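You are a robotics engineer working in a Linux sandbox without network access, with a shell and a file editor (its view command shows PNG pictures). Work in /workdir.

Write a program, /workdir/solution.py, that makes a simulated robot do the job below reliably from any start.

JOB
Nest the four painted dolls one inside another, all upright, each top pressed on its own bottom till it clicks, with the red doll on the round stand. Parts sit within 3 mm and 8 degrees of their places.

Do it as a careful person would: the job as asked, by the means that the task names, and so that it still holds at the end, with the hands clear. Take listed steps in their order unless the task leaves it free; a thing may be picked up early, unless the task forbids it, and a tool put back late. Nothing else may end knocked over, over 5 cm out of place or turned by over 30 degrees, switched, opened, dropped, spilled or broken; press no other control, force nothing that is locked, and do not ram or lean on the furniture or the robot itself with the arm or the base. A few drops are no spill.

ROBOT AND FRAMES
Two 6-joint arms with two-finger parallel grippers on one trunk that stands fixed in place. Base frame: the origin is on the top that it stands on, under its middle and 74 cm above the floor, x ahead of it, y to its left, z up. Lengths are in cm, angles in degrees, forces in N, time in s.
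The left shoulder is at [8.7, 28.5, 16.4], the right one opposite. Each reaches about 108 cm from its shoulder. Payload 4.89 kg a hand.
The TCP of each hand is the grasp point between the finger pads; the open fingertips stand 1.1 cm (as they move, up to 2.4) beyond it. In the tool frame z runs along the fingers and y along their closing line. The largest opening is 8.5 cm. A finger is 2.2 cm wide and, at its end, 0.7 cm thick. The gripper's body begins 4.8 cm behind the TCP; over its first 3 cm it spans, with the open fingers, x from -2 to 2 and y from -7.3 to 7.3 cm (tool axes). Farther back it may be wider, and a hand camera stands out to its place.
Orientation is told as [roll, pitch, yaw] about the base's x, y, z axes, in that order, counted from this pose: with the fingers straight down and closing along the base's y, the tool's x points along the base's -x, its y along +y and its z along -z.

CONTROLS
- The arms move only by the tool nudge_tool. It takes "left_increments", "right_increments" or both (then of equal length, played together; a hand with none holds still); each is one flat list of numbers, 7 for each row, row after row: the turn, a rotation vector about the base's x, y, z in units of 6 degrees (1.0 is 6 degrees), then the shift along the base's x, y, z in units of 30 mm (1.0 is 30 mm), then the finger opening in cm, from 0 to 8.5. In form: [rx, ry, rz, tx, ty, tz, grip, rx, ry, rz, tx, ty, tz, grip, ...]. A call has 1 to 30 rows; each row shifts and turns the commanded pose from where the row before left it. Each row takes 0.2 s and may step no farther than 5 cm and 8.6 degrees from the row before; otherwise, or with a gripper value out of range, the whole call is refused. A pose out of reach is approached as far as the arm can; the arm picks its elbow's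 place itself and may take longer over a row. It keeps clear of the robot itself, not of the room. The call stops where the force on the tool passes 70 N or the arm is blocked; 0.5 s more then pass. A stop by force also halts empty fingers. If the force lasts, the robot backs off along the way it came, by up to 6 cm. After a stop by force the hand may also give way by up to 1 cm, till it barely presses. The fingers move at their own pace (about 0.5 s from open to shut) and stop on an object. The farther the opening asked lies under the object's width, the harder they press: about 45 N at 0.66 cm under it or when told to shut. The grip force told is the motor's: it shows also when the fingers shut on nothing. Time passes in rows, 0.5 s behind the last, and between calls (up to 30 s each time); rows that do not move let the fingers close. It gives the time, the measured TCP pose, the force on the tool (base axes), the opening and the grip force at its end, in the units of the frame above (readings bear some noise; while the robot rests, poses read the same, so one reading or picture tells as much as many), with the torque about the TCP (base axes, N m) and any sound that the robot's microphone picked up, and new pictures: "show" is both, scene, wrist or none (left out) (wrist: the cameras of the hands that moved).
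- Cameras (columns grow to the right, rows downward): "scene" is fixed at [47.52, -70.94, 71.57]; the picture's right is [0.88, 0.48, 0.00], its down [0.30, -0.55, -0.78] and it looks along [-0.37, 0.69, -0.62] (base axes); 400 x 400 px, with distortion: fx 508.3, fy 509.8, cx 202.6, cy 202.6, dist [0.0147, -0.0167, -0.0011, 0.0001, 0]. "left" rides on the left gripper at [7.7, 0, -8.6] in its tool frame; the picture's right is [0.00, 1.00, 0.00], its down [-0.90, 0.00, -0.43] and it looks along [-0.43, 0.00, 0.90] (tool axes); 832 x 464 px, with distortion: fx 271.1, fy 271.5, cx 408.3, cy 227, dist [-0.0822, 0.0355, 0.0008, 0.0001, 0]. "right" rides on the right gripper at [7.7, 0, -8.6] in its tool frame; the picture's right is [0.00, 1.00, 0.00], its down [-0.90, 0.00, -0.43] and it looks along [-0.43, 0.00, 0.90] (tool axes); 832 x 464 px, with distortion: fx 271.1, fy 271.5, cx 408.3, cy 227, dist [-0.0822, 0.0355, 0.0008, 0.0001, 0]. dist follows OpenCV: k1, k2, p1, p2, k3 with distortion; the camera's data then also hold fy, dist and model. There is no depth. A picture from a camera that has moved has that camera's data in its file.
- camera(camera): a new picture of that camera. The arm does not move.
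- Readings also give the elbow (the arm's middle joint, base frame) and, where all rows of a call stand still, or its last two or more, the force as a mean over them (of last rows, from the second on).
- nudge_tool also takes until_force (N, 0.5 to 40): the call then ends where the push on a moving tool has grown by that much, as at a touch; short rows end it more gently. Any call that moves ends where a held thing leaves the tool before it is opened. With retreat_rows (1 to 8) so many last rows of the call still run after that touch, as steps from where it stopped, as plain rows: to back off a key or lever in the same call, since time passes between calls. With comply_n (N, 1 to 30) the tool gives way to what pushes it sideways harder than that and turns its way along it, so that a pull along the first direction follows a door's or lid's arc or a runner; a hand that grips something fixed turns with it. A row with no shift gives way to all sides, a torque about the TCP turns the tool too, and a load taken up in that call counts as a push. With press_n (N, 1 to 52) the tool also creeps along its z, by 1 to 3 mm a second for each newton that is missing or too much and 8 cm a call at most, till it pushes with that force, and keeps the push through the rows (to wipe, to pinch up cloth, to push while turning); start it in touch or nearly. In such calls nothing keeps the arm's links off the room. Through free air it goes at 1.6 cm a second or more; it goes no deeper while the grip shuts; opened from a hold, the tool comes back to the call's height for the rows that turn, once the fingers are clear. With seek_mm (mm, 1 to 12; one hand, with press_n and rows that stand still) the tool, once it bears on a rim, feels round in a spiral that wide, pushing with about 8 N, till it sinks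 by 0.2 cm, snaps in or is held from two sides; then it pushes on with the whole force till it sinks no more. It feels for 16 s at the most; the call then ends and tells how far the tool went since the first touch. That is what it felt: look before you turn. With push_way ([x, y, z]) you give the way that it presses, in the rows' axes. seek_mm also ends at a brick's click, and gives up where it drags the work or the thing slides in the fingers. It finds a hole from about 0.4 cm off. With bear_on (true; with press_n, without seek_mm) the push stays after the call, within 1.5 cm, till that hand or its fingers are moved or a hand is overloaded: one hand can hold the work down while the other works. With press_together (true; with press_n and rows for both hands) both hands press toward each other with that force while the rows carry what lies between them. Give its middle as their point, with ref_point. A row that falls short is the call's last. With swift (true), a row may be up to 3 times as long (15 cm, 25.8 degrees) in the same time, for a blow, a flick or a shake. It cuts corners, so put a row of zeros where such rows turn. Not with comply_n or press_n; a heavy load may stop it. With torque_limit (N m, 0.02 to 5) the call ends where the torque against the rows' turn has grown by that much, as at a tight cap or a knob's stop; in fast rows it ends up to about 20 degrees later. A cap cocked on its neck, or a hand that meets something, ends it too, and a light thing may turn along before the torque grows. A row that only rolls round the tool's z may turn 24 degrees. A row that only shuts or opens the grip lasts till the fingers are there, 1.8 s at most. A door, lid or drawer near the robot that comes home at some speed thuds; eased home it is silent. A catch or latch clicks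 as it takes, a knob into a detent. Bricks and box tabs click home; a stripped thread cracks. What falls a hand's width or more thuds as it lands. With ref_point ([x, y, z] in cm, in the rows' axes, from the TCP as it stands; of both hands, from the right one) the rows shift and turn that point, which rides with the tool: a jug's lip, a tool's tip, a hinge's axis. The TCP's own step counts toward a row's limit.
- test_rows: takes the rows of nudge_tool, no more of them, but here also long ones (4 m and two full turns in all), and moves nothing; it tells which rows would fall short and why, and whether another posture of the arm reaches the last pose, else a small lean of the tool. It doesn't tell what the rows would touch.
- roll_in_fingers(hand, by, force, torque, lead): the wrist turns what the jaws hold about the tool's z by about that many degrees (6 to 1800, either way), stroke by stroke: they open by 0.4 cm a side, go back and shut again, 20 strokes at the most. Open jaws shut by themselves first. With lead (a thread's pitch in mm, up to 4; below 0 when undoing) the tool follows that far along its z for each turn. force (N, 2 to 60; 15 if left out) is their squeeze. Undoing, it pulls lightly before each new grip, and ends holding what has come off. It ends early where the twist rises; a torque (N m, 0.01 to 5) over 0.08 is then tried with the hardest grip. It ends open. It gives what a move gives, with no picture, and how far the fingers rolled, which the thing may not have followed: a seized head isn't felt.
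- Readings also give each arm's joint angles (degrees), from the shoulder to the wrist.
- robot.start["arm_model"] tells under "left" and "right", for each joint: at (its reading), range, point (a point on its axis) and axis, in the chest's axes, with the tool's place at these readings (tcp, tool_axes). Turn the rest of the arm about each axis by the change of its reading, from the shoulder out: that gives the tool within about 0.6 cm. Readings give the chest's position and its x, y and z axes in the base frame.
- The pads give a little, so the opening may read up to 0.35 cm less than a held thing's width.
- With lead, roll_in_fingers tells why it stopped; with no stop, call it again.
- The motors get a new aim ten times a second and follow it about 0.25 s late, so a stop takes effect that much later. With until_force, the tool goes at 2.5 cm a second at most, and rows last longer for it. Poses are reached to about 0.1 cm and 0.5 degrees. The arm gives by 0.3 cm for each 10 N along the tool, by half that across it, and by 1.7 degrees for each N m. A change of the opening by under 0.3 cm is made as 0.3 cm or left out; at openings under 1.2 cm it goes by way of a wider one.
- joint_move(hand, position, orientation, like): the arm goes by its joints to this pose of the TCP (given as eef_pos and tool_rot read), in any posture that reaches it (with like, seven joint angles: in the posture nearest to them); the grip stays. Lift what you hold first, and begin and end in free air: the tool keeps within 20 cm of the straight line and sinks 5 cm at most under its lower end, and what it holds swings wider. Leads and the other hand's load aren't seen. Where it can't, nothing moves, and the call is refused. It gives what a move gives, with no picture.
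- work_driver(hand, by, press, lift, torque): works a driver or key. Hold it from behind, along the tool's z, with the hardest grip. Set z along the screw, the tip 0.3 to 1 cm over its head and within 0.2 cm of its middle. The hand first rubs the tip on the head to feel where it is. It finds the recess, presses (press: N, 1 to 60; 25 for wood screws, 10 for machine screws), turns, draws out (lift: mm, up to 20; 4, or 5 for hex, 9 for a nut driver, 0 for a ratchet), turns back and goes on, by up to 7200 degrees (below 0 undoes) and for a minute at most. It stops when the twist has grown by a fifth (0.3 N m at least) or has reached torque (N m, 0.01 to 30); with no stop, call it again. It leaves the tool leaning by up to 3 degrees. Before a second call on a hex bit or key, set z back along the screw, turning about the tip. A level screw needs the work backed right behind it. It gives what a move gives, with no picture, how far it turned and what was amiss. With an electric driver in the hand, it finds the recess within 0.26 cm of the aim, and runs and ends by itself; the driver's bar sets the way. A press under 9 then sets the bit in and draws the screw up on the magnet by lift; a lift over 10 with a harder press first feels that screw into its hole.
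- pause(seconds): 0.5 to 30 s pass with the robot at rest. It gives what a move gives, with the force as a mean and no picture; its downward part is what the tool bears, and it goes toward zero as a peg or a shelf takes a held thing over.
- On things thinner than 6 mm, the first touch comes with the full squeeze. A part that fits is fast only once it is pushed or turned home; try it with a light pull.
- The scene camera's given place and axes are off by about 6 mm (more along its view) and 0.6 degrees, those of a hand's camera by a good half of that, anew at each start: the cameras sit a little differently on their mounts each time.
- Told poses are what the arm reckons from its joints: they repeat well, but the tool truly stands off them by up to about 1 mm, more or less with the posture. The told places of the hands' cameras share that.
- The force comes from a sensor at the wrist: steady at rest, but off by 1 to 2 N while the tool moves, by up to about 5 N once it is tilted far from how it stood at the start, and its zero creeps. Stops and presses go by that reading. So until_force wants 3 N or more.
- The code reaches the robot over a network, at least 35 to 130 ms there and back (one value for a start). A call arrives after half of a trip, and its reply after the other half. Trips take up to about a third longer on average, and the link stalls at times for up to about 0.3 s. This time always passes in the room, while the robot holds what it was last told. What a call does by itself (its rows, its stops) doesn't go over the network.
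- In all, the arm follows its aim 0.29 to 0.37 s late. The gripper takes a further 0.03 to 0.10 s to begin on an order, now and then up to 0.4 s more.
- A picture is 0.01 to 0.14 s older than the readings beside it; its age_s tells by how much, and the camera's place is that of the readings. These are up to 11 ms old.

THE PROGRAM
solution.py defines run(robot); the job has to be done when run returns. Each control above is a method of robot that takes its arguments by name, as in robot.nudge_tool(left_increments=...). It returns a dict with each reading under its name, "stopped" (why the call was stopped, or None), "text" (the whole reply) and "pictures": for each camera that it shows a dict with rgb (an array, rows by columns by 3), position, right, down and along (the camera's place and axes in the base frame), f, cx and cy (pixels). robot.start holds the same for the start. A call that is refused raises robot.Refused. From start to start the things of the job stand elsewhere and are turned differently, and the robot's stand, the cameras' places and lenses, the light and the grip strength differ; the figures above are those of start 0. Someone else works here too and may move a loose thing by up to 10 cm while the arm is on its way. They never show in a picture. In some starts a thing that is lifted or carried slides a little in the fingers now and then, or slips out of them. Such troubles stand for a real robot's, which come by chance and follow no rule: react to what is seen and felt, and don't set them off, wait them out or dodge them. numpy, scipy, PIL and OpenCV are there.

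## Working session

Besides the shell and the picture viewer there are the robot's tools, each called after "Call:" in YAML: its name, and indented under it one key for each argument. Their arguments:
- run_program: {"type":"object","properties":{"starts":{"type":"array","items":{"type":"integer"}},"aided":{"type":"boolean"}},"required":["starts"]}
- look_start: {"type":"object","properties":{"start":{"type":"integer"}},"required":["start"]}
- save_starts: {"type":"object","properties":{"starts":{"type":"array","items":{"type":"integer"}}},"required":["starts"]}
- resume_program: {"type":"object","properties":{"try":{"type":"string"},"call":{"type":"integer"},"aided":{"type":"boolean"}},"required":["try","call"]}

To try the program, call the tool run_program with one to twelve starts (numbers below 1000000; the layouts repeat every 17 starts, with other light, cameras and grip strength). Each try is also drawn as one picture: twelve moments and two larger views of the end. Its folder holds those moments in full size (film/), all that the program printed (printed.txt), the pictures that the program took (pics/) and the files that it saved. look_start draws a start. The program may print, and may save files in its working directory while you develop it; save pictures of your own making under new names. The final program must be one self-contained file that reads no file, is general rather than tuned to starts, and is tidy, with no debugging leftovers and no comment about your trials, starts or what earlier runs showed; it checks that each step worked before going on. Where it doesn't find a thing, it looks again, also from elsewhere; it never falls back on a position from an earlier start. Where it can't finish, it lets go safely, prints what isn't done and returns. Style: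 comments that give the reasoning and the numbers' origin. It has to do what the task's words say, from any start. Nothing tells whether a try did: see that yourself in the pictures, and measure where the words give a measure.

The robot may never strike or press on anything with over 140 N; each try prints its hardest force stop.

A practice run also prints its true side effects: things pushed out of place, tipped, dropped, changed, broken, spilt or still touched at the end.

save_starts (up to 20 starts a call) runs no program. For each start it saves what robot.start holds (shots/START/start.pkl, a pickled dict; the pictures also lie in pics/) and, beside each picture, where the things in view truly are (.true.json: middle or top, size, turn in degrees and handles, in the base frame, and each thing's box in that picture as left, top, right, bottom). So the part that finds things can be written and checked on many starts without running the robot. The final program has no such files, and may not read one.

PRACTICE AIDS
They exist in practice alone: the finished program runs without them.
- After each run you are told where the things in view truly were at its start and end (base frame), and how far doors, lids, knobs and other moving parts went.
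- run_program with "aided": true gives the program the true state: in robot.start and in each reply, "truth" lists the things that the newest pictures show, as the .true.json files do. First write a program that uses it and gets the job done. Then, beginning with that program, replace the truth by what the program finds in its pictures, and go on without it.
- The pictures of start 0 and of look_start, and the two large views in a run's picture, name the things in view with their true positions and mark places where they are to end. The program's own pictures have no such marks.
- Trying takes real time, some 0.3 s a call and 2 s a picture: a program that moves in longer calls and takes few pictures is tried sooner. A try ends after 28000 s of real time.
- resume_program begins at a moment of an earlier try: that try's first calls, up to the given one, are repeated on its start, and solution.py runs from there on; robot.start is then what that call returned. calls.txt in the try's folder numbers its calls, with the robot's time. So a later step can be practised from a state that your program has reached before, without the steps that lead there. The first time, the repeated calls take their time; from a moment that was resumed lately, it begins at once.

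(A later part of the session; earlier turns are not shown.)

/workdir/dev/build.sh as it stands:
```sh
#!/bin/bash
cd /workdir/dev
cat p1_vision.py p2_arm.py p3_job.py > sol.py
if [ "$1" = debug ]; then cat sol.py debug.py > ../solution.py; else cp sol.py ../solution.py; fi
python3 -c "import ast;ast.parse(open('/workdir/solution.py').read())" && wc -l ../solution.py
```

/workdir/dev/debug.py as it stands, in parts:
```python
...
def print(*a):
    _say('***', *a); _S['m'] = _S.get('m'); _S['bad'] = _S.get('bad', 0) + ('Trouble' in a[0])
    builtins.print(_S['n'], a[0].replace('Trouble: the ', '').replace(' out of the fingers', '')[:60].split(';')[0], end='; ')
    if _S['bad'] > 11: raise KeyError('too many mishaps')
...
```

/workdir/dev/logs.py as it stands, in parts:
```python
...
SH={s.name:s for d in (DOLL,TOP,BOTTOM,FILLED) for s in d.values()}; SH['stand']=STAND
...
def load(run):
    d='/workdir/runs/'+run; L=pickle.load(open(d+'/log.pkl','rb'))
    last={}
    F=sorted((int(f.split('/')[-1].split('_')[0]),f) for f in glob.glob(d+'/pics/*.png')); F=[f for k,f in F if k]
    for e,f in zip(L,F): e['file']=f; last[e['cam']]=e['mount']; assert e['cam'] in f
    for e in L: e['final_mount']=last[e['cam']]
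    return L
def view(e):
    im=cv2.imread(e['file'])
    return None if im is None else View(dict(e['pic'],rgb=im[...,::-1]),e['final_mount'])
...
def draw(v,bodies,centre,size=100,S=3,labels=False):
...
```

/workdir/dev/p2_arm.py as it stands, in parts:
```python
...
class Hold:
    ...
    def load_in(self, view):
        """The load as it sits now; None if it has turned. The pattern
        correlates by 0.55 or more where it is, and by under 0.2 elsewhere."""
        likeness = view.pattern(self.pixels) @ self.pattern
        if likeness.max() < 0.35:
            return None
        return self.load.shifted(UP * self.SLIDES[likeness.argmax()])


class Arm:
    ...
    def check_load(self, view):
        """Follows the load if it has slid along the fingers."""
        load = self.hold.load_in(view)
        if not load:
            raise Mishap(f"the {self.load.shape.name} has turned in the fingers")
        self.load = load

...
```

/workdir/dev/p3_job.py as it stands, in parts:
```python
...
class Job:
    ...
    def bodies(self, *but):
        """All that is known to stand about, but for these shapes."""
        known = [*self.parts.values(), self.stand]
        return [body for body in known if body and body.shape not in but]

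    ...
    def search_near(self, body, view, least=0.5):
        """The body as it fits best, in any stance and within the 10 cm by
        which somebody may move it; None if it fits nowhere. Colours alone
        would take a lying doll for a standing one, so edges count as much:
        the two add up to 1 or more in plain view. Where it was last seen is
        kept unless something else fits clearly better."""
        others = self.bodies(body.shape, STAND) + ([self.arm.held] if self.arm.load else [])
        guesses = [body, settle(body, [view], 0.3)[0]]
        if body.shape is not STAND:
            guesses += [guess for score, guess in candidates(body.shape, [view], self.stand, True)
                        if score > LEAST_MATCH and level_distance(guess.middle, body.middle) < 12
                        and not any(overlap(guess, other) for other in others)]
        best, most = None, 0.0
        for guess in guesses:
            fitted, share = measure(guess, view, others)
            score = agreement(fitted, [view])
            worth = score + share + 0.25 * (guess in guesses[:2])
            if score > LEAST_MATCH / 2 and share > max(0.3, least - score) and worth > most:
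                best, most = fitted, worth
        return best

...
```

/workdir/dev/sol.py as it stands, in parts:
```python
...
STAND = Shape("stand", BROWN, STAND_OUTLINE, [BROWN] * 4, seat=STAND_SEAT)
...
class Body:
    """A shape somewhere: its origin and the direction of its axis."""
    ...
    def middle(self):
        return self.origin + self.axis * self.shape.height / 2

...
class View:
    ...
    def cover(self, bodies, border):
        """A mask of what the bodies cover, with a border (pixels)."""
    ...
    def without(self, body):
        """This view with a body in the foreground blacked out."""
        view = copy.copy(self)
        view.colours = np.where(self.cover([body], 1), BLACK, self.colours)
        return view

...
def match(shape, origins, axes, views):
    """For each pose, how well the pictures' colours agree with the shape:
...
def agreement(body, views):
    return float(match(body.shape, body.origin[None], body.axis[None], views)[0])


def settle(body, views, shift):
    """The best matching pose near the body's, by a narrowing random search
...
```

View /workdir/runs/027_start155/film.png

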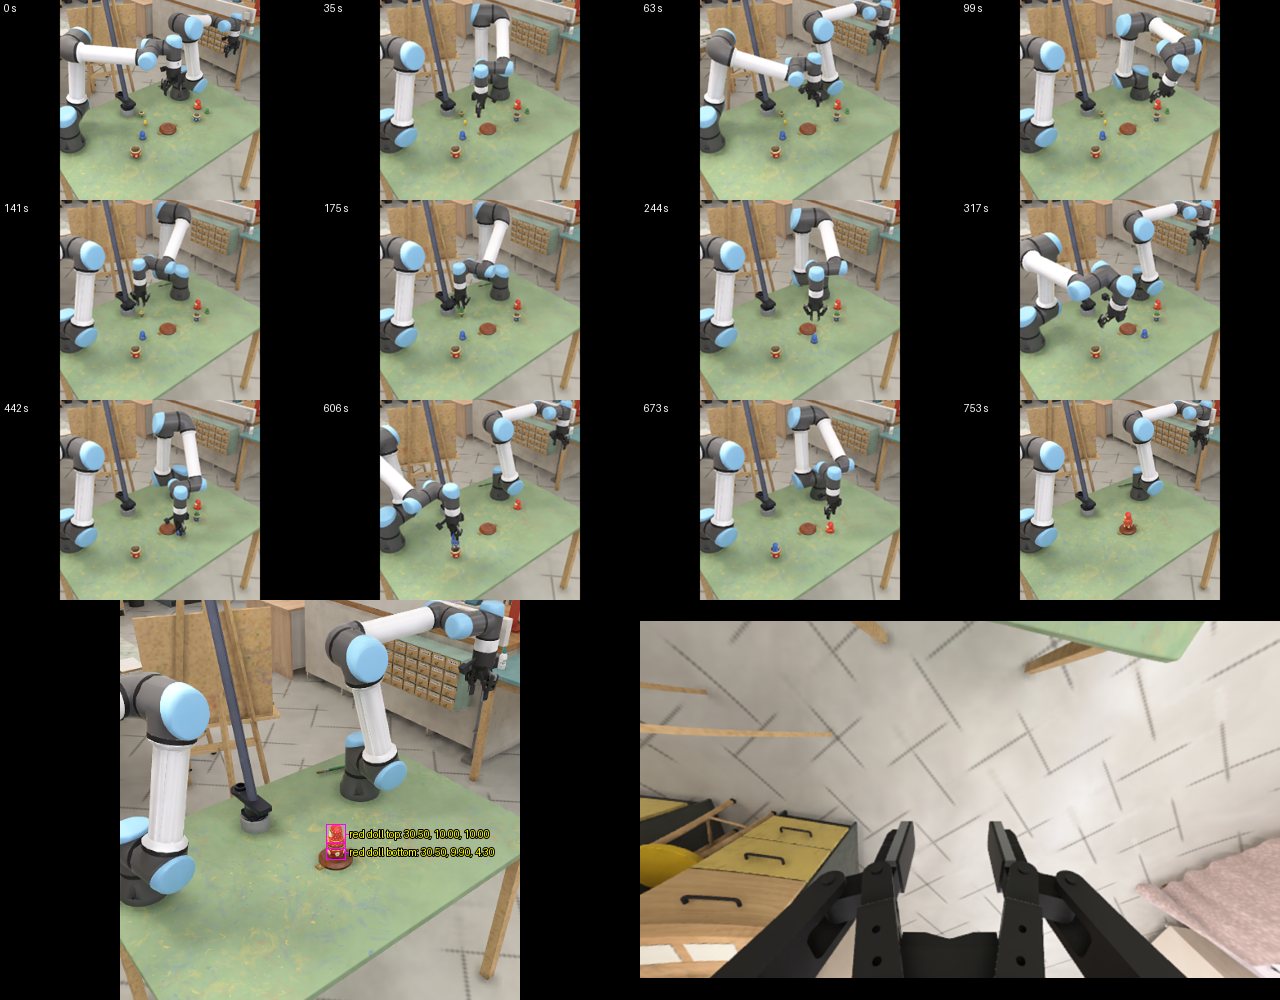

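```bash
cd /workdir/dev; OMP_NUM_THREADS=1 python3 - <<'E'
from logs import *
ims=[]
for run,ns,nm in (('027_start147',(293,300),'red doll top'),('027_start152',(164,168),'little yellow doll')):
    L=load(run)
    for n in ns:
        e=min(L,key=lambda e:abs(e['n']-n)); v=view(e); t=e['truth'].get(nm)
        print(run,e['n'],e['pose'],e['gap'],t and (t['centre'],t.get('tilt'),t.get('turn')),[(round(agreement(Body(SH[x[0]],x[1],x[2]),[v]),2),round(float(x[3]),2)) for x in e['notes']][:6])
        ims.append(draw(v,[Body(SH[x[0]],x[1],x[2]) for x in e['notes'][:1]],t['centre'] if t else e['pose'][0],300,1))
cv2.imwrite('v.png',np.hstack(ims))
E
```

```text
027_start147 293 (array([37.39, 24.02,  5.  ]), array([ -0.2,  -0.1, -17.9])) 4.2 ([37.4, 24.0, 3.4], 0, None) [(0.45, 0.87), (0.44, 0.86), (0.44, 0.84), (0.37, 0.42), (0.41, 0.33), (0.33, 0.36)]
027_start147 300 (array([34.28, 27.43, 16.07]), array([  0. ,  -0.3, -10. ])) 3.84 ([34.5, 27.4, 12.7], 4, None) []
027_start152 164 (array([15.67,  7.53,  8.03]), array([  0. ,   0.1, -65.9])) 3.57 ([15.8, 7.3, 1.0], 93, None) [(0.58, 0.93), (0.57, 0.9), (0.7, 0.79), (0.57, 0.91), (0.57, 0.91), (0.54, 0.77)]
027_start152 168 (array([15.74,  7.59,  3.02]), array([  0. ,   0.1, -63.8])) 3.57 ([15.8, 7.3, 1.0], 93, None) [(-0.24, 1.0), (-0.04, 0.62)]
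```

View /workdir/dev/v.png

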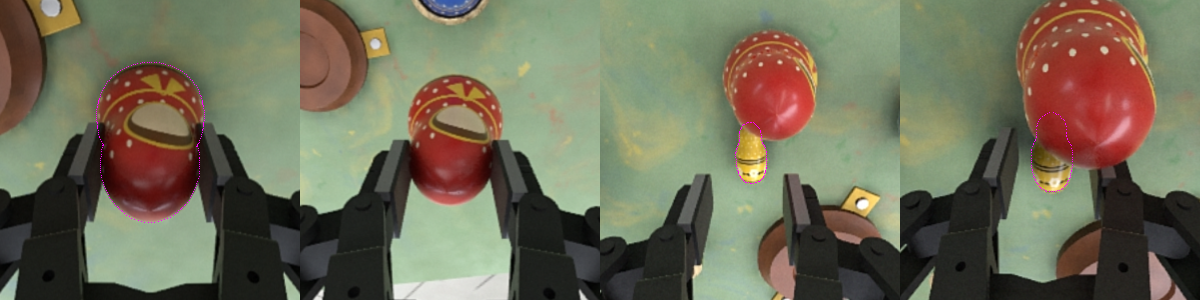

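```bash
cd /workdir/dev; cp sol.py sol_old.py; python3 - <<'E'
p=open('p3_job.py').read()
def rep(a,b):
    global p
    assert p.count(a)==1,a
    p=p.replace(a,b)
rep('''        guesses = [body, settle(body, [view], 0.3)[0]]
''','''        for other in others:    # what stands in front says nothing against it
            if np.linalg.norm(other.middle - view.eye) < np.linalg.norm(body.middle - view.eye):
                view = view.without(other)
        guesses = [body, settle(body, [view], 0.3)[0]]
''')
open('p3_job.py','w').write(p)
p=open('p2_arm.py').read()
rep('''        """The load as it sits now; None if it has turned. The pattern
        correlates by 0.55 or more where it is, and by under 0.2 elsewhere."""
''','''        """The load as it sits now; None if it has turned or slid too far. The
        pattern correlates by 0.55 or more where it is, under 0.2 elsewhere."""
''')
rep('''has turned in the fingers")''','''has shifted in the fingers")''')
open('p2_arm.py','w').write(p)
E
./build.sh; cat > t_reg.py <<'E'
from logs import *
import re,os,multiprocessing as mp, sol_old
def job(M,e):
    S={s.name:s for d in (M.DOLL,M.TOP,M.BOTTOM,M.FILLED) for s in d.values()}
    j=M.Job.__new__(M.Job); j.parts={S[n]:M.Body(S[n],o,a) for n,o,a in e['parts'] if n!='stand'}
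    j.stand=[M.Body(M.STAND,o,a) for n,o,a in e['parts'] if n=='stand'][0]; j.arm=type('A',(),{'load':None})
    return j,S
def one(r):
    L=load(r); loc={}; out=[]; k=0
    for l in open('/workdir/runs/'+r+'/debug.txt'):
        m=re.match(r'\[(\d+) \d+s\]   locate (.*?) \[',l)
        if m: loc[int(m[1])]=m[2]
    if r.endswith('152'): loc[168]='yellow doll'
    for e in L:
        nm=loc.get(e['n'])
        if not nm or e['load'] or nm not in [p[0] for p in e['parts']] or nm=='stand': continue
        v=view(e); R=[]
        j,S=job(sol,e); b=j.parts[S[nm]]
        front=[o for o in j.bodies(b.shape,STAND) if np.linalg.norm(o.middle-v.eye)<np.linalg.norm(b.middle-v.eye)]
        k+=1
        if not (v.cover(front,1)&v.cover([b],4)).any(): continue
        for M in (sol_old,sol):
            j,S=job(M,e); x=j.search_near(j.parts[S[nm]],v); R.append(x and (x.middle.round(2).tolist(),round(x.tilt)))
        out.append(f'{r} {e["n"]} {nm} {R}')
    return k,out
if __name__=='__main__':
    R=[os.path.basename(d) for d in sorted(glob.glob('/workdir/runs/02[17]_start*'))]; n=0
    with mp.Pool(2) as p:
        for k,o in p.imap(one,R):
            n+=k
            for l in o: print(l)
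    print(n,'looks')
E
OMP_NUM_THREADS=1 timeout 240 python3 t_reg.py | cut -c1-150 | tail -30
```

```text
1714 ../solution.py
027_start152 164 yellow doll [([15.9, 7.24, 1.0], 93), ([15.9, 7.24, 1.0], 93)]
027_start152 168 yellow doll [None, ([15.88, 7.33, 1.0], 93)]
644 looks
```

```bash
cd /workdir; grep -n -i -E 'trial|truth|debug|pickle|open\(|earlier|aided|TODO|print\(' solution.py | cut -c1-140; awk 'length>100' solution.py | wc -l; sed -n '/    def stand_up/,/    def push_clear/p' solution.py | head -24; md5sum solution.py; cp solution.py dev/final_v1.py
```

```text
390:        trials = tints[::max(1, len(tints) // 100)]
391:        near = np.linalg.norm(tints - trials[:, None], axis=2) < 0.08
1691:                print("A part has moved; planning anew.")
1693:                print(f"Trouble: {mishap}; looking the table over.")
1714:    print(f"Not done: {'; '.join(tasks)}." if tasks else "The dolls are nested and on the stand.")
0
    def stand_up(self, body):
        """Stands a fallen part up. If the leaning hand cannot get at it, it is
        first laid where the hand can, or at least got out of its corner."""
        shape, blocked, self.blocked = body.shape, self.blocked, None
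        upright = turning_pitches(shape.lying, 0)
        if body.lies and shape is not blocked and self.bring_forward(shape, upright):
            return
        spot = self.free_spot(body.middle, shape)
        axes = direction(shape.lying, np.roll([0, 45, -45, 90, -90, 135, -135], -self.setbacks))
        axis = next((axis for axis in axes if self.plan_grip(
            seated(shape, spot, axis), upright[0][0]) is not None), axes[0])
        pitches = [(0, 0), (25, 25)] if body.lies else turning_pitches(180, shape.lying)
        if not (self.bring_forward(shape, pitches, axis) or self.fetch(body)):
            self.push_clear(body)

    def fetch(self, body):
        """Takes a lying part at whatever angle an arm reaches it, and lays it
        down in the open. End to end comes last, as a round head may slip."""
        opening = min(WIDEST, np.hypot(body.shape.height, 2 * body.shape.radius) + 1)
        for turns, arm, pitch in ((np.arange(first, last + 1, 15), arm, pitch)
                                  for first, last in ((-45, 45), (60, 120))
                                  for arm in self.each_arm() for pitch in LEANS):
            def way(yaw):
                return way_to_grip(swivelled(body, yaw), pitch, yaw)
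6e97909c50400deb746dc76f7c648388  solution.py
```

Call:
run_program:
  starts: [1003,1004,1005,1006,1007,1008,1009,1010,1011,1012,1013,1014]

```text
start 1003: the program ran to its end; ended at 595 s after 650 calls; force stops 0; side effects: none; picture: runs/028_start1003/film.png
truly, at the start (base frame, cm): red doll bottom middle [34.9, 6.0, 2.7], turned -97.0 degrees; blue doll bottom middle [26.9, 2.2, 2.2], turned 79.0 degrees; green doll bottom middle [23.4, 28.6, 1.6], turned 115.0 degrees; green doll top middle [28.0, -14.3, 1.9], turned 82.0 degrees; blue doll top middle [1.1, 17.8, 2.7], turned 45.0 degrees; red doll top middle [9.3, -5.3, 3.4], turned 163.0 degrees; paint brush middle [56.0, -26.0, 0.6], turned -15.0 degrees; painted wooden egg middle [55.0, 58.0, 3.5], turned -90.0 degrees; paint pot middle [55.0, -40.0, 2.6], turned -90.0 degrees
truly, at the end (base frame, cm): red doll bottom middle [14.5, 10.0, 4.3], turned 175.0 degrees; red doll top middle [14.5, 10.0, 10.0], turned 71.0 degrees
Trouble: the red doll has shifted in the fingers; looking the table over.
The dolls are nested and on the stand.

start 1004: the program ran to its end; ended at 383 s after 364 calls; force stops 0; side effects: none; picture: runs/028_start1004/film.png
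truly, at the start (base frame, cm): red doll bottom middle [40.8, 0.6, 2.7], turned 121.0 degrees; blue doll bottom middle [22.7, 13.3, 2.2], turned 142.0 degrees; green doll bottom middle [38.0, -26.5, 1.6], turned 85.0 degrees; little yellow doll middle [45.0, -11.5, 2.0], turned -88.0 degrees; green doll top middle [28.9, 28.5, 1.9], turned 100.0 degrees; blue doll top middle [24.1, -18.9, 2.7], turned 10.0 degrees; red doll top middle [34.2, 20.9, 3.4], turned -33.0 degrees
truly, at the end (base frame, cm): red doll bottom middle [30.5, 5.0, 4.3], turned 118.0 degrees; red doll top middle [30.5, 5.0, 10.0], turned -37.0 degrees
The dolls are nested and on the stand.

start 1005: the program ran to its end; ended at 443 s after 542 calls; force stops 0; side effects: none; picture: runs/028_start1005/film.png
truly, at the start (base frame, cm): red doll bottom middle [36.9, -18.3, 2.7], turned -26.0 degrees; blue doll bottom middle [34.9, 30.6, 2.2], turned 8.0 degrees; green doll bottom middle [9.2, 5.0, 1.6], turned 1.0 degrees; little yellow doll middle [18.3, 1.5, 2.0], turned -16.0 degrees; green doll top middle [33.8, 42.0, 1.9], turned -133.0 degrees; blue doll top middle [27.2, -6.9, 2.7], turned -94.0 degrees; red doll top middle [25.5, 41.1, 3.4], turned -7.0 degrees; paint pot middle [-10.0, 60.0, 2.6], turned 90.0 degrees
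truly, at the end (base frame, cm): red doll bottom middle [30.5, 10.0, 4.3], turned -28.0 degrees; red doll top middle [30.5, 10.0, 10.0], turned -22.0 degrees
The dolls are nested and on the stand.

start 1006: the program ran to its end; ended at 452 s after 480 calls; force stops 0; side effects: none; picture: runs/028_start1006/film.png
truly, at the start (base frame, cm): red doll bottom middle [28.2, 25.4, 2.7], turned 23.0 degrees; blue doll bottom middle [22.2, -9.9, 2.2], turned 64.0 degrees; green doll bottom middle [22.1, -22.9, 1.6], turned 37.0 degrees; little yellow doll middle [22.5, 18.2, 2.0], turned -18.0 degrees; green doll top middle [31.9, 17.4, 1.9], turned 10.0 degrees; blue doll top middle [25.1, -1.7, 2.7], turned 36.0 degrees; red doll top middle [45.9, 16.3, 3.4], turned 41.0 degrees
truly, at the end (base frame, cm): red doll bottom middle [32.3, 10.2, 4.3], turned 20.0 degrees; red doll top middle [32.3, 10.2, 10.0], turned 28.0 degrees; paint pot middle [38.9, 74.2, 2.6], turned 45.0 degrees; paint brush middle [28.3, 65.1, 0.6], turned 120.0 degrees
Trouble: the green top slipped out of the fingers; looking the table over.
The dolls are nested and on the stand.

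start 1007: the program ran to its end; ended at 406 s after 365 calls; force stops 0; side effects: none; picture: runs/028_start1007/film.png
truly, at the start (base frame, cm): red doll bottom middle [13.4, -15.7, 2.7], turned -62.0 degrees; blue doll bottom middle [32.8, 36.8, 2.2], turned -170.0 degrees; green doll bottom middle [23.6, 18.5, 1.6], turned 180.0 degrees; little yellow doll middle [16.7, 3.6, 2.0], turned 153.0 degrees; green doll top middle [43.0, 2.0, 1.9], turned -146.0 degrees; blue doll top middle [29.9, -1.4, 2.7], turned -113.0 degrees; red doll top middle [35.8, 26.5, 3.4], turned 171.0 degrees; paint brush middle [28.3, 65.1, 0.6], turned 120.0 degrees; paint pot middle [38.9, 74.2, 2.6], turned 45.0 degrees
truly, at the end (base frame, cm): red doll bottom middle [32.1, 10.3, 4.3], turned -65.0 degrees; red doll top middle [32.1, 10.3, 10.0], turned 164.0 degrees; paint pot middle [38.9, 74.2, 2.6], turned 45.0 degrees; paint brush middle [28.3, 65.1, 0.6], turned 120.0 degrees
The dolls are nested and on the stand.

start 1008: the program ran to its end; ended at 494 s after 524 calls; force stops 0; side effects: none; picture: runs/028_start1008/film.png
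truly, at the start (base frame, cm): red doll bottom middle [19.5, -11.6, 2.7], turned -12.0 degrees; blue doll bottom middle [32.6, -11.1, 2.2], turned -109.0 degrees; green doll bottom middle [46.1, -28.5, 1.6], turned -81.0 degrees; little yellow doll middle [16.9, -25.4, 2.0], turned -65.0 degrees; green doll top middle [42.4, 27.8, 1.9], turned 19.0 degrees; blue doll top middle [38.1, -18.8, 2.7], turned 70.0 degrees; red doll top middle [29.8, 19.6, 3.4], turned -13.0 degrees
truly, at the end (base frame, cm): red doll bottom middle [25.4, -0.1, 4.3], turned -19.0 degrees; red doll top middle [25.4, -0.1, 10.0], turned -24.0 degrees
Trouble: the yellow doll slipped out of the fingers; looking the table over.
The dolls are nested and on the stand.

start 1009: the program ran to its end; ended at 486 s after 641 calls; force stops 0; side effects: none; picture: runs/028_start1009/film.png
truly, at the start (base frame, cm): red doll bottom middle [25.3, -12.4, 2.7], turned 63.0 degrees; blue doll bottom middle [40.2, 11.2, 2.2], turned -147.0 degrees; green doll bottom middle [10.9, 0.7, 1.6], turned -34.0 degrees; little yellow doll middle [5.1, 11.5, 2.0], turned 53.0 degrees; green doll top middle [33.0, -2.9, 1.9], turned -24.0 degrees; blue doll top middle [10.5, -23.7, 2.7], turned 179.0 degrees; red doll top middle [19.7, 36.7, 3.4], turned -1.0 degrees
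truly, at the end (base frame, cm): red doll bottom middle [20.5, 5.0, 4.3], turned 52.0 degrees; red doll top middle [20.5, 5.0, 10.0], turned -14.0 degrees
Trouble: the red top is not where it was; looking the table over.
The dolls are nested and on the stand.

start 1010: the program ran to its end; ended at 451 s after 497 calls; force stops 0; side effects: none; picture: runs/028_start1010/film.png
truly, at the start (base frame, cm): red doll bottom middle [34.3, 26.1, 2.7], turned -29.0 degrees; blue doll bottom middle [19.2, 10.6, 2.2], turned 68.0 degrees; green doll bottom middle [15.7, -6.4, 1.6], turned -98.0 degrees; little yellow doll middle [31.7, 6.4, 2.0], turned 106.0 degrees; green doll top middle [8.3, -28.9, 1.9], turned -49.0 degrees; blue doll top middle [24.9, 22.6, 2.7], turned -151.0 degrees; red doll top middle [42.2, -23.2, 3.4], turned -12.0 degrees; paint pot middle [65.0, -50.0, 2.6], turned -90.0 degrees; paint brush middle [66.0, -36.0, 0.6], turned -15.0 degrees
truly, at the end (base frame, cm): red doll bottom middle [24.5, 0.0, 4.3], turned -37.0 degrees; blue doll bottom middle [24.5, 0.1, 4.2], turned 55.0 degrees; green doll bottom middle [24.6, 0.1, 4.0], turned -103.0 degrees; little yellow doll middle [24.7, 0.1, 4.8], turned 132.0 degrees; green doll top middle [24.6, 0.1, 7.1], turned -58.0 degrees; blue doll top middle [24.5, 0.1, 8.5], turned -164.0 degrees; red doll top middle [24.5, 0.0, 10.0], turned -17.0 degrees
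A part has moved; planning anew.
The dolls are nested and on the stand.

start 1011: the program ran to its end; ended at 481 s after 453 calls; force stops 0; side effects: none; picture: runs/028_start1011/film.png
truly, at the start (base frame, cm): red doll bottom middle [38.1, 8.0, 2.7], turned -127.0 degrees; blue doll bottom middle [50.5, 5.2, 2.2], turned -75.0 degrees; green doll bottom middle [29.9, -20.2, 1.6], turned 16.0 degrees; little yellow doll middle [16.7, 0.7, 2.0], turned 16.0 degrees; green doll top middle [39.1, 24.8, 1.9], turned -27.0 degrees; blue doll top middle [11.5, -10.8, 2.7], turned 123.0 degrees; red doll top middle [28.3, 21.7, 3.4], turned 73.0 degrees
truly, at the end (base frame, cm): red doll bottom middle [25.1, 3.1, 4.3], turned -134.0 degrees; red doll top middle [25.1, 3.1, 10.0], turned 70.0 degrees; paint pot middle [31.8, 67.2, 2.6], turned 45.0 degrees; paint brush middle [21.2, 58.0, 0.6], turned 120.0 degrees
Trouble: the green top slipped out of the fingers; looking the table over.
Trouble: the red doll slipped out of the fingers; looking the table over.
The dolls are nested and on the stand.

start 1012: the program ran to its end; ended at 415 s after 460 calls; force stops 0; side effects: none; picture: runs/028_start1012/film.png
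truly, at the start (base frame, cm): red doll bottom middle [39.7, -10.0, 2.7], turned 98.0 degrees; blue doll bottom middle [19.0, 5.3, 2.2], turned 11.0 degrees; green doll bottom middle [15.4, -24.6, 1.6], turned -170.0 degrees; little yellow doll middle [38.0, 7.2, 2.0], turned 142.0 degrees; green doll top middle [44.7, 8.5, 1.9], turned -75.0 degrees; blue doll top middle [21.7, -7.3, 2.7], turned -52.0 degrees; red doll top middle [19.2, 17.1, 3.4], turned -164.0 degrees
truly, at the end (base frame, cm): red doll bottom middle [30.4, 0.0, 4.3], turned 94.0 degrees; blue doll bottom middle [30.5, 0.1, 4.2], turned -4.0 degrees; green doll bottom middle [30.5, 0.1, 4.0], turned -126.0 degrees; little yellow doll middle [30.5, 0.2, 4.8], turned -177.0 degrees; green doll top middle [30.5, 0.1, 7.1], turned -30.0 degrees; blue doll top middle [30.5, 0.1, 8.5], turned -52.0 degrees; red doll top middle [30.4, 0.0, 10.0], turned -165.0 degrees
The dolls are nested and on the stand.

start 1013: the program ran to its end; ended at 531 s after 465 calls; force stops 0; side effects: none; picture: runs/028_start1013/film.png
truly, at the start (base frame, cm): red doll bottom middle [16.6, -2.0, 2.7], turned -7.0 degrees; blue doll bottom middle [40.4, 19.4, 2.2], turned 106.0 degrees; green doll bottom middle [41.8, 2.3, 1.6], turned -162.0 degrees; little yellow doll middle [26.6, -0.9, 2.0], turned 51.0 degrees; green doll top middle [30.4, 30.5, 1.9], turned 84.0 degrees; blue doll top middle [40.7, -22.8, 2.7], turned 13.0 degrees; red doll top middle [28.3, 21.4, 3.4], turned -54.0 degrees
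truly, at the end (base frame, cm): red doll bottom middle [30.5, 10.0, 4.3], turned -1.0 degrees; red doll top middle [30.5, 10.0, 10.0], turned -108.0 degrees
Trouble: the blue doll slipped out of the fingers; looking the table over.
Trouble: the red top slipped out of the fingers; looking the table over.
The dolls are nested and on the stand.

start 1014: the program ran to its end; ended at 369 s after 357 calls; force stops 0; side effects: none; picture: runs/028_start1014/film.png
truly, at the start (base frame, cm): red doll bottom middle [26.7, 28.7, 2.7], turned -139.0 degrees; blue doll bottom middle [31.0, 41.8, 2.2], turned -89.0 degrees; green doll bottom middle [29.7, -4.7, 1.6], turned 60.0 degrees; little yellow doll middle [25.3, 7.6, 2.0], turned 143.0 degrees; green doll top middle [31.8, 4.1, 1.9], turned 16.0 degrees; blue doll top middle [44.0, -3.0, 2.7], turned -171.0 degrees; red doll top middle [37.4, 24.0, 3.4], turned -123.0 degrees
truly, at the end (base frame, cm): red doll bottom middle [30.5, 15.0, 4.3], turned -146.0 degrees; red doll top middle [30.5, 15.0, 10.0], turned -119.0 degrees
The dolls are nested and on the stand.
```

```bash
cd /workdir; ls runs/028_start1003 runs/028_start1003/film | head -30 | tr '\n' ' '; echo; sed -n '1,3p;200,203p' runs/028_start1003/calls.txt | cut -c1-220; grep -c -i snap runs/028_*/calls.txt | tr '\n' ' '; python3 - <<'E'
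import cv2,glob,numpy as np
ims=[]
for d in sorted(glob.glob('/workdir/runs/028_start*')):
    im=cv2.imread(d+'/film.png')[600:1000,120:520].copy(); cv2.putText(im,d[-4:],(5,22),0,0.7,(0,0,255),2); ims.append(im)
cv2.imwrite('/workdir/dev/ends.png',np.vstack([np.hstack(ims[i:i+4]) for i in (0,4,8)]))
E
```

```text
runs/028_start1003: calls.txt film film.png pics printed.txt solution.py  runs/028_start1003/film: 00_0s.png 01_23s.png 02_54s.png 03_90s.png 04_115s.png 05_146s.png 06_186s.png 07_230s.png 08_286s.png 09_396s.png 10_489s.png 11_595s.png 
1 0.1 s test_rows
2 1.4 s nudge_tool
3 5.7 s nudge_tool
200 173.2 s nudge_tool
201 174.7 s nudge_tool
202 175.7 s pause
203 175.8 s camera
runs/028_start1003/calls.txt:0 runs/028_start1004/calls.txt:0 runs/028_start1005/calls.txt:0 runs/028_start1006/calls.txt:0 runs/028_start1007/calls.txt:0 runs/028_start1008/calls.txt:0 runs/028_start1009/calls.txt:0 runs/028_start1010/calls.txt:0 runs/028_start1011/calls.txt:0 runs/028_start1012/calls.txt:0 runs/028_start1013/calls.txt:0 runs/028_start1014/calls.txt:0 
```

View /workdir/dev/ends.png

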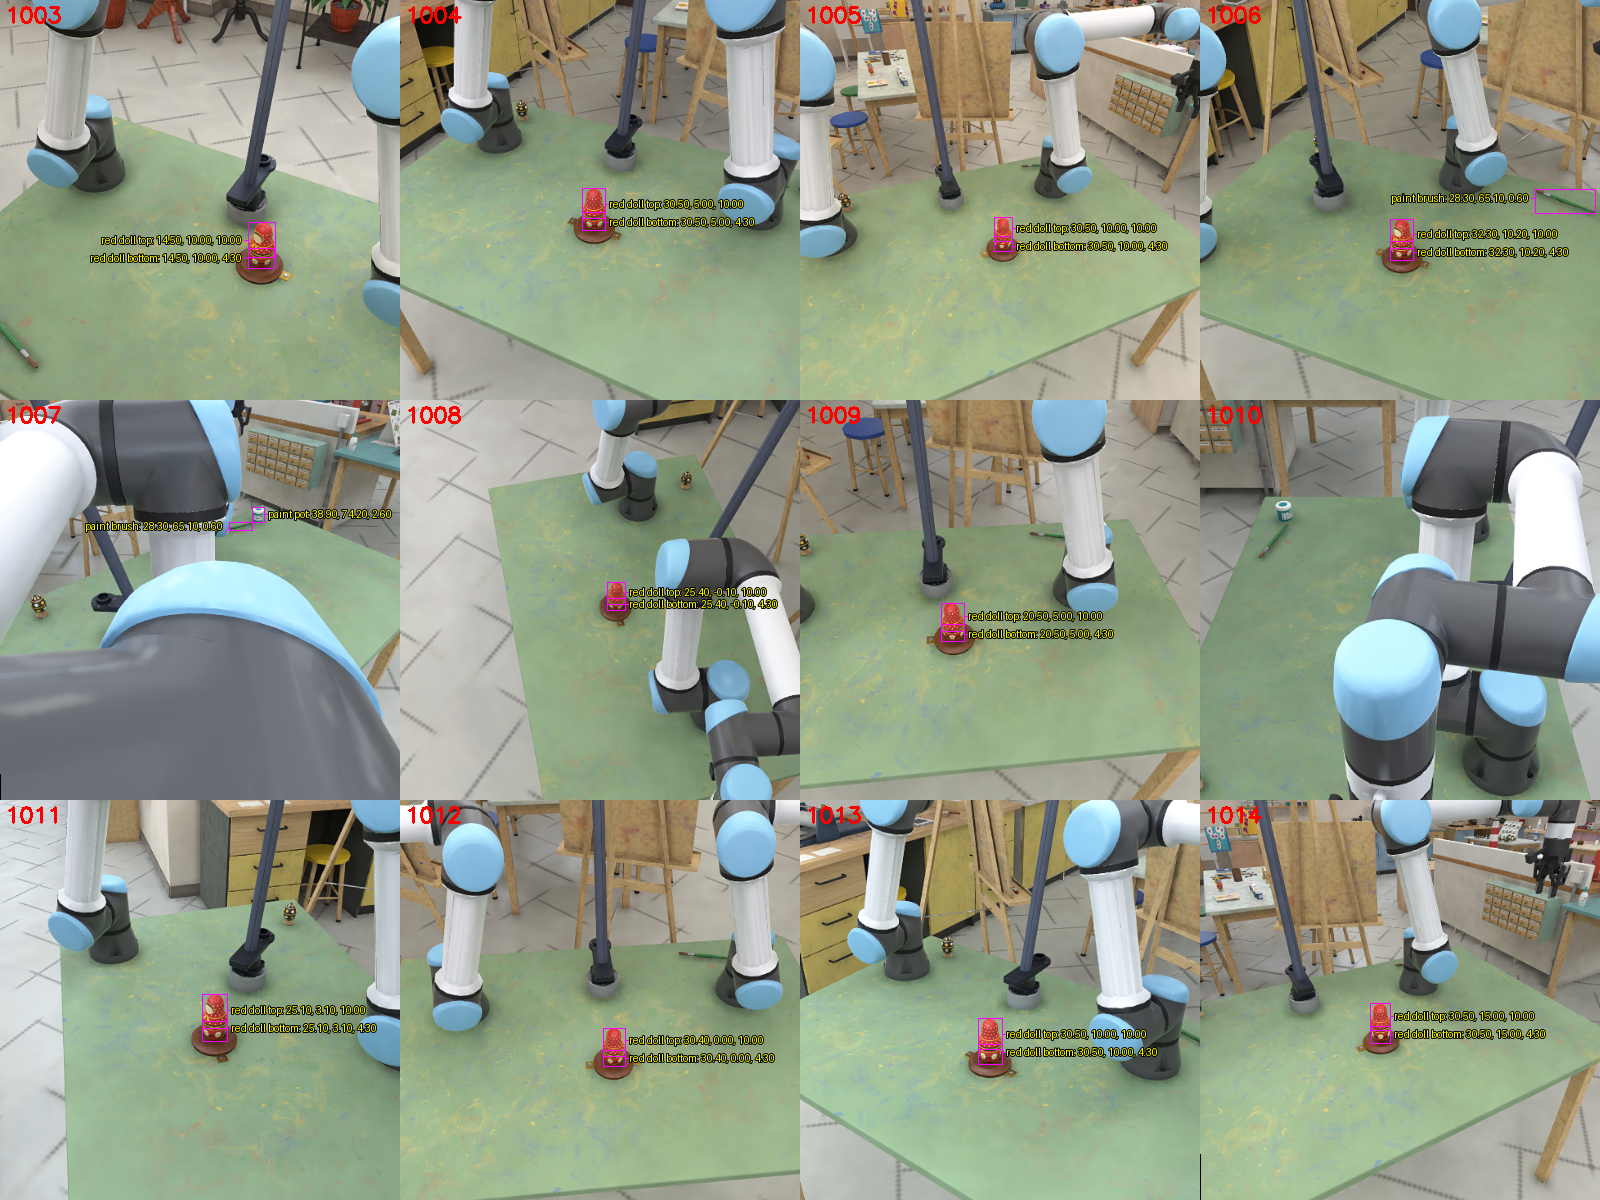

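```bash
cd /workdir && md5sum solution.py dev/final_v1.py && ls runs | tail -14 && ls runs/028_start1007/pics | tail -4 && ls runs/028_start1010/pics | tail -4 && tail -5 runs/028_start1007/printed.txt && tail -5 runs/028_start1010/printed.txt
```

```text
6e97909c50400deb746dc76f7c648388  solution.py
6e97909c50400deb746dc76f7c648388  dev/final_v1.py
027_start154
027_start155
028_start1003
028_start1004
028_start1005
028_start1006
028_start1007
028_start1008
028_start1009
028_start1010
028_start1011
028_start1012
028_start1013
028_start1014
389_left.json
389_left.png
401_left.json
401_left.png
525_right.json
525_right.png
536_right.json
536_right.png
The dolls are nested and on the stand.
A part has moved; planning anew.
The dolls are nested and on the stand.
```

Call:
run_program:
  starts: [1015,1016,1017,1018,1019,1020,1021,1022,1023,1024,1025,1026]

```text
start 1015: the program ran to its end; ended at 385 s after 372 calls; force stops 0; side effects: none; picture: runs/029_start1015/film.png
truly, at the start (base frame, cm): red doll bottom middle [22.8, 9.8, 2.7], turned -94.0 degrees; blue doll bottom middle [29.6, 21.7, 2.2], turned -98.0 degrees; green doll bottom middle [36.8, 14.6, 1.6], turned 37.0 degrees; little yellow doll middle [9.1, -6.0, 2.0], turned -52.0 degrees; green doll top middle [39.8, 21.2, 1.9], turned -72.0 degrees; blue doll top middle [34.4, -20.5, 2.7], turned 166.0 degrees; red doll top middle [44.9, -7.4, 3.4], turned -143.0 degrees
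truly, at the end (base frame, cm): red doll bottom middle [30.6, 0.0, 4.3], turned -96.0 degrees; red doll top middle [30.6, 0.0, 10.0], turned -146.0 degrees
The dolls are nested and on the stand.

start 1016: the program ran to its end; ended at 380 s after 362 calls; force stops 0; side effects: none; picture: runs/029_start1016/film.png
truly, at the start (base frame, cm): red doll bottom middle [52.2, -23.6, 2.7], turned 154.0 degrees; blue doll bottom middle [35.0, -16.4, 2.2], turned 143.0 degrees; green doll bottom middle [24.6, 0.2, 1.6], turned -63.0 degrees; little yellow doll middle [24.9, -13.9, 2.0], turned -56.0 degrees; green doll top middle [18.1, 3.3, 1.9], turned 14.0 degrees; blue doll top middle [14.5, -22.1, 2.7], turned -80.0 degrees; red doll top middle [29.0, 21.9, 3.4], turned -63.0 degrees
truly, at the end (base frame, cm): red doll bottom middle [30.5, -5.0, 4.3], turned 152.0 degrees; red doll top middle [30.5, -5.0, 10.0], turned -76.0 degrees
The dolls are nested and on the stand.

start 1017: the program ran to its end; ended at 515 s after 564 calls; force stops 0; side effects: none; picture: runs/029_start1017/film.png
truly, at the start (base frame, cm): red doll bottom middle [12.4, -2.8, 2.7], turned 27.0 degrees; blue doll bottom middle [32.2, -12.7, 2.2], turned 172.0 degrees; green doll bottom middle [5.3, -25.0, 1.6], turned 170.0 degrees; little yellow doll middle [36.9, -5.4, 2.0], turned -110.0 degrees; green doll top middle [30.2, 14.1, 1.9], turned 156.0 degrees; blue doll top middle [22.6, -9.9, 2.7], turned 4.0 degrees; red doll top middle [24.4, 35.7, 3.4], turned -139.0 degrees
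truly, at the end (base frame, cm): red doll bottom middle [30.6, -0.1, 4.3], turned 30.0 degrees; blue doll top middle [30.6, -0.1, 8.5], turned -21.0 degrees; red doll top middle [30.6, -0.1, 10.0], turned -134.0 degrees
Trouble: the red top has shifted in the fingers; looking the table over.
The dolls are nested and on the stand.

start 1018: the program ran to its end; ended at 651 s after 662 calls; force stops 0; side effects: none; picture: runs/029_start1018/film.png
truly, at the start (base frame, cm): red doll bottom middle [38.4, -7.8, 2.7], turned 125.0 degrees; blue doll bottom middle [46.1, 18.2, 2.2], turned 163.0 degrees; green doll bottom middle [31.4, -17.2, 1.6], turned -117.0 degrees; little yellow doll middle [40.2, 20.2, 2.0], turned 135.0 degrees; green doll top middle [23.1, 36.1, 1.9], turned -152.0 degrees; blue doll top middle [13.8, -21.3, 2.7], turned 54.0 degrees; red doll top middle [13.1, 9.5, 3.4], turned -107.0 degrees
truly, at the end (base frame, cm): red doll bottom middle [30.5, 4.9, 4.3], turned 130.0 degrees; red doll top middle [30.5, 4.9, 10.0], turned -102.0 degrees
Trouble: the yellow doll slipped out of the fingers; looking the table over.
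Trouble: the blue top slipped out of the fingers; looking the table over.
Trouble: the red top has shifted in the fingers; looking the table over.
The dolls are nested and on the stand.

start 1019: the program ran to its end; ended at 387 s after 363 calls; force stops 0; side effects: none; picture: runs/029_start1019/film.png
truly, at the start (base frame, cm): red doll bottom middle [36.6, -4.2, 2.7], turned -14.0 degrees; blue doll bottom middle [25.5, 14.0, 2.2], turned 27.0 degrees; green doll bottom middle [14.4, -2.9, 1.6], turned -146.0 degrees; little yellow doll middle [21.1, -6.3, 2.0], turned 141.0 degrees; green doll top middle [41.2, 4.6, 1.9], turned -129.0 degrees; blue doll top middle [27.1, -14.4, 2.7], turned 148.0 degrees; red doll top middle [15.0, 12.0, 3.4], turned 134.0 degrees
truly, at the end (base frame, cm): red doll bottom middle [25.5, 0.0, 4.3], turned -20.0 degrees; red doll top middle [25.5, 0.0, 10.0], turned 134.0 degrees
The dolls are nested and on the stand.

start 1020: the program ran to its end; ended at 697 s after 709 calls; force stops 0; side effects: none; picture: runs/029_start1020/film.png
truly, at the start (base frame, cm): red doll bottom middle [34.9, 6.0, 2.7], turned -97.0 degrees; blue doll bottom middle [26.9, 2.2, 2.2], turned 79.0 degrees; green doll bottom middle [23.4, 28.6, 1.6], turned 115.0 degrees; green doll top middle [28.0, -14.3, 1.9], turned 82.0 degrees; blue doll top middle [1.1, 17.8, 2.7], turned 45.0 degrees; red doll top middle [9.3, -5.3, 3.4], turned 163.0 degrees; painted wooden egg middle [55.0, 58.0, 3.5], turned -90.0 degrees; paint brush middle [56.0, -26.0, 0.6], turned -15.0 degrees; paint pot middle [55.0, -40.0, 2.6], turned -90.0 degrees
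truly, at the end (base frame, cm): red doll bottom middle [14.5, 9.9, 4.3], turned -103.0 degrees; red doll top middle [14.5, 9.9, 10.0], turned 177.0 degrees
Trouble: the green doll slipped out of the fingers; looking the table over.
The dolls are nested and on the stand.

start 1021: the program ran to its end; ended at 367 s after 357 calls; force stops 0; side effects: none; picture: runs/029_start1021/film.png
truly, at the start (base frame, cm): red doll bottom middle [40.8, 0.6, 2.7], turned 121.0 degrees; blue doll bottom middle [22.7, 13.3, 2.2], turned 142.0 degrees; green doll bottom middle [38.0, -26.5, 1.6], turned 85.0 degrees; little yellow doll middle [45.0, -11.5, 2.0], turned -88.0 degrees; green doll top middle [28.9, 28.5, 1.9], turned 100.0 degrees; blue doll top middle [24.1, -18.9, 2.7], turned 10.0 degrees; red doll top middle [34.2, 20.9, 3.4], turned -33.0 degrees
truly, at the end (base frame, cm): red doll bottom middle [30.5, 5.0, 4.3], turned 118.0 degrees; red doll top middle [30.5, 5.0, 10.0], turned -37.0 degrees
The dolls are nested and on the stand.

start 1022: the program ran to its end; ended at 459 s after 536 calls; force stops 0; side effects: none; picture: runs/029_start1022/film.png
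truly, at the start (base frame, cm): red doll bottom middle [36.9, -18.3, 2.7], turned -26.0 degrees; blue doll bottom middle [34.9, 30.6, 2.2], turned 7.0 degrees; green doll bottom middle [9.2, 5.0, 1.6], turned 1.0 degrees; little yellow doll middle [18.3, 1.5, 2.0], turned -16.0 degrees; green doll top middle [33.8, 42.0, 1.9], turned -133.0 degrees; blue doll top middle [27.2, -6.9, 2.7], turned -94.0 degrees; red doll top middle [25.5, 41.1, 3.4], turned -7.0 degrees
truly, at the end (base frame, cm): red doll bottom middle [30.5, 10.0, 4.3], turned -29.0 degrees; red doll top middle [30.5, 10.0, 10.0], turned -22.0 degrees
The dolls are nested and on the stand.

start 1023: the program ran to its end; ended at 366 s after 388 calls; force stops 0; side effects: none; picture: runs/029_start1023/film.png
truly, at the start (base frame, cm): red doll bottom middle [28.2, 25.4, 2.7], turned 23.0 degrees; blue doll bottom middle [22.2, -9.9, 2.2], turned 64.0 degrees; green doll bottom middle [22.1, -22.9, 1.6], turned 37.0 degrees; little yellow doll middle [22.5, 18.2, 2.0], turned -18.0 degrees; green doll top middle [31.9, 17.4, 1.9], turned 10.0 degrees; blue doll top middle [25.1, -1.7, 2.7], turned 36.0 degrees; red doll top middle [45.9, 16.3, 3.4], turned 41.0 degrees
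truly, at the end (base frame, cm): red doll bottom middle [32.1, 10.3, 4.3], turned 19.0 degrees; red doll top middle [32.1, 10.3, 10.0], turned 44.0 degrees
The dolls are nested and on the stand.

start 1024: the program ran to its end; ended at 415 s after 373 calls; force stops 0; side effects: none; picture: runs/029_start1024/film.png
truly, at the start (base frame, cm): red doll bottom middle [13.4, -15.7, 2.7], turned -62.0 degrees; blue doll bottom middle [32.8, 36.8, 2.2], turned -170.0 degrees; green doll bottom middle [23.6, 18.5, 1.6], turned 180.0 degrees; little yellow doll middle [16.7, 3.6, 2.0], turned 153.0 degrees; green doll top middle [43.0, 2.0, 1.9], turned -146.0 degrees; blue doll top middle [29.9, -1.4, 2.7], turned -113.0 degrees; red doll top middle [35.8, 26.5, 3.4], turned 171.0 degrees
truly, at the end (base frame, cm): red doll bottom middle [32.2, 10.2, 4.3], turned -64.0 degrees; red doll top middle [32.2, 10.2, 10.0], turned 166.0 degrees
The dolls are nested and on the stand.

start 1025: the program ran to its end; ended at 420 s after 450 calls; force stops 0; side effects: none; picture: runs/029_start1025/film.png
truly, at the start (base frame, cm): red doll bottom middle [19.5, -11.6, 2.7], turned -12.0 degrees; blue doll bottom middle [32.6, -11.1, 2.2], turned -109.0 degrees; green doll bottom middle [46.1, -28.5, 1.6], turned -81.0 degrees; little yellow doll middle [16.9, -25.4, 2.0], turned -65.0 degrees; green doll top middle [42.4, 27.8, 1.9], turned 19.0 degrees; blue doll top middle [38.1, -18.8, 2.7], turned 70.0 degrees; red doll top middle [29.8, 19.6, 3.4], turned -13.0 degrees
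truly, at the end (base frame, cm): red doll bottom middle [25.5, -0.1, 4.3], turned -6.0 degrees; blue doll bottom middle [25.6, 0.0, 4.2], turned -91.0 degrees; little yellow doll middle [25.8, 0.1, 4.8], turned -33.0 degrees; green doll top middle [25.7, 0.1, 7.1], turned 35.0 degrees; blue doll top middle [25.6, 0.0, 8.5], turned 82.0 degrees; red doll top middle [25.5, -0.1, 10.0], turned -3.0 degrees
The dolls are nested and on the stand.

start 1026: the program ran to its end; ended at 756 s after 819 calls; force stops 0; side effects: none; picture: runs/029_start1026/film.png
truly, at the start (base frame, cm): red doll bottom middle [25.3, -12.4, 2.7], turned 63.0 degrees; blue doll bottom middle [40.2, 11.2, 2.2], turned -147.0 degrees; green doll bottom middle [10.9, 0.7, 1.6], turned -34.0 degrees; little yellow doll middle [5.1, 11.5, 2.0], turned 53.0 degrees; green doll top middle [33.0, -2.9, 1.9], turned -24.0 degrees; blue doll top middle [10.5, -23.7, 2.7], turned 179.0 degrees; red doll top middle [19.7, 36.7, 3.4], turned -1.0 degrees
truly, at the end (base frame, cm): red doll bottom middle [20.5, 5.0, 4.3], turned 92.0 degrees; red doll top middle [20.5, 5.0, 10.0], turned 44.0 degrees
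A part has moved; planning anew.
Trouble: the green doll slipped out of the fingers; looking the table over.
Trouble: the blue top slipped out of the fingers; looking the table over.
Trouble: the red doll slipped out of the fingers; looking the table over.
Trouble: the red doll slipped out of the fingers; looking the table over.
The dolls are nested and on the stand.
```

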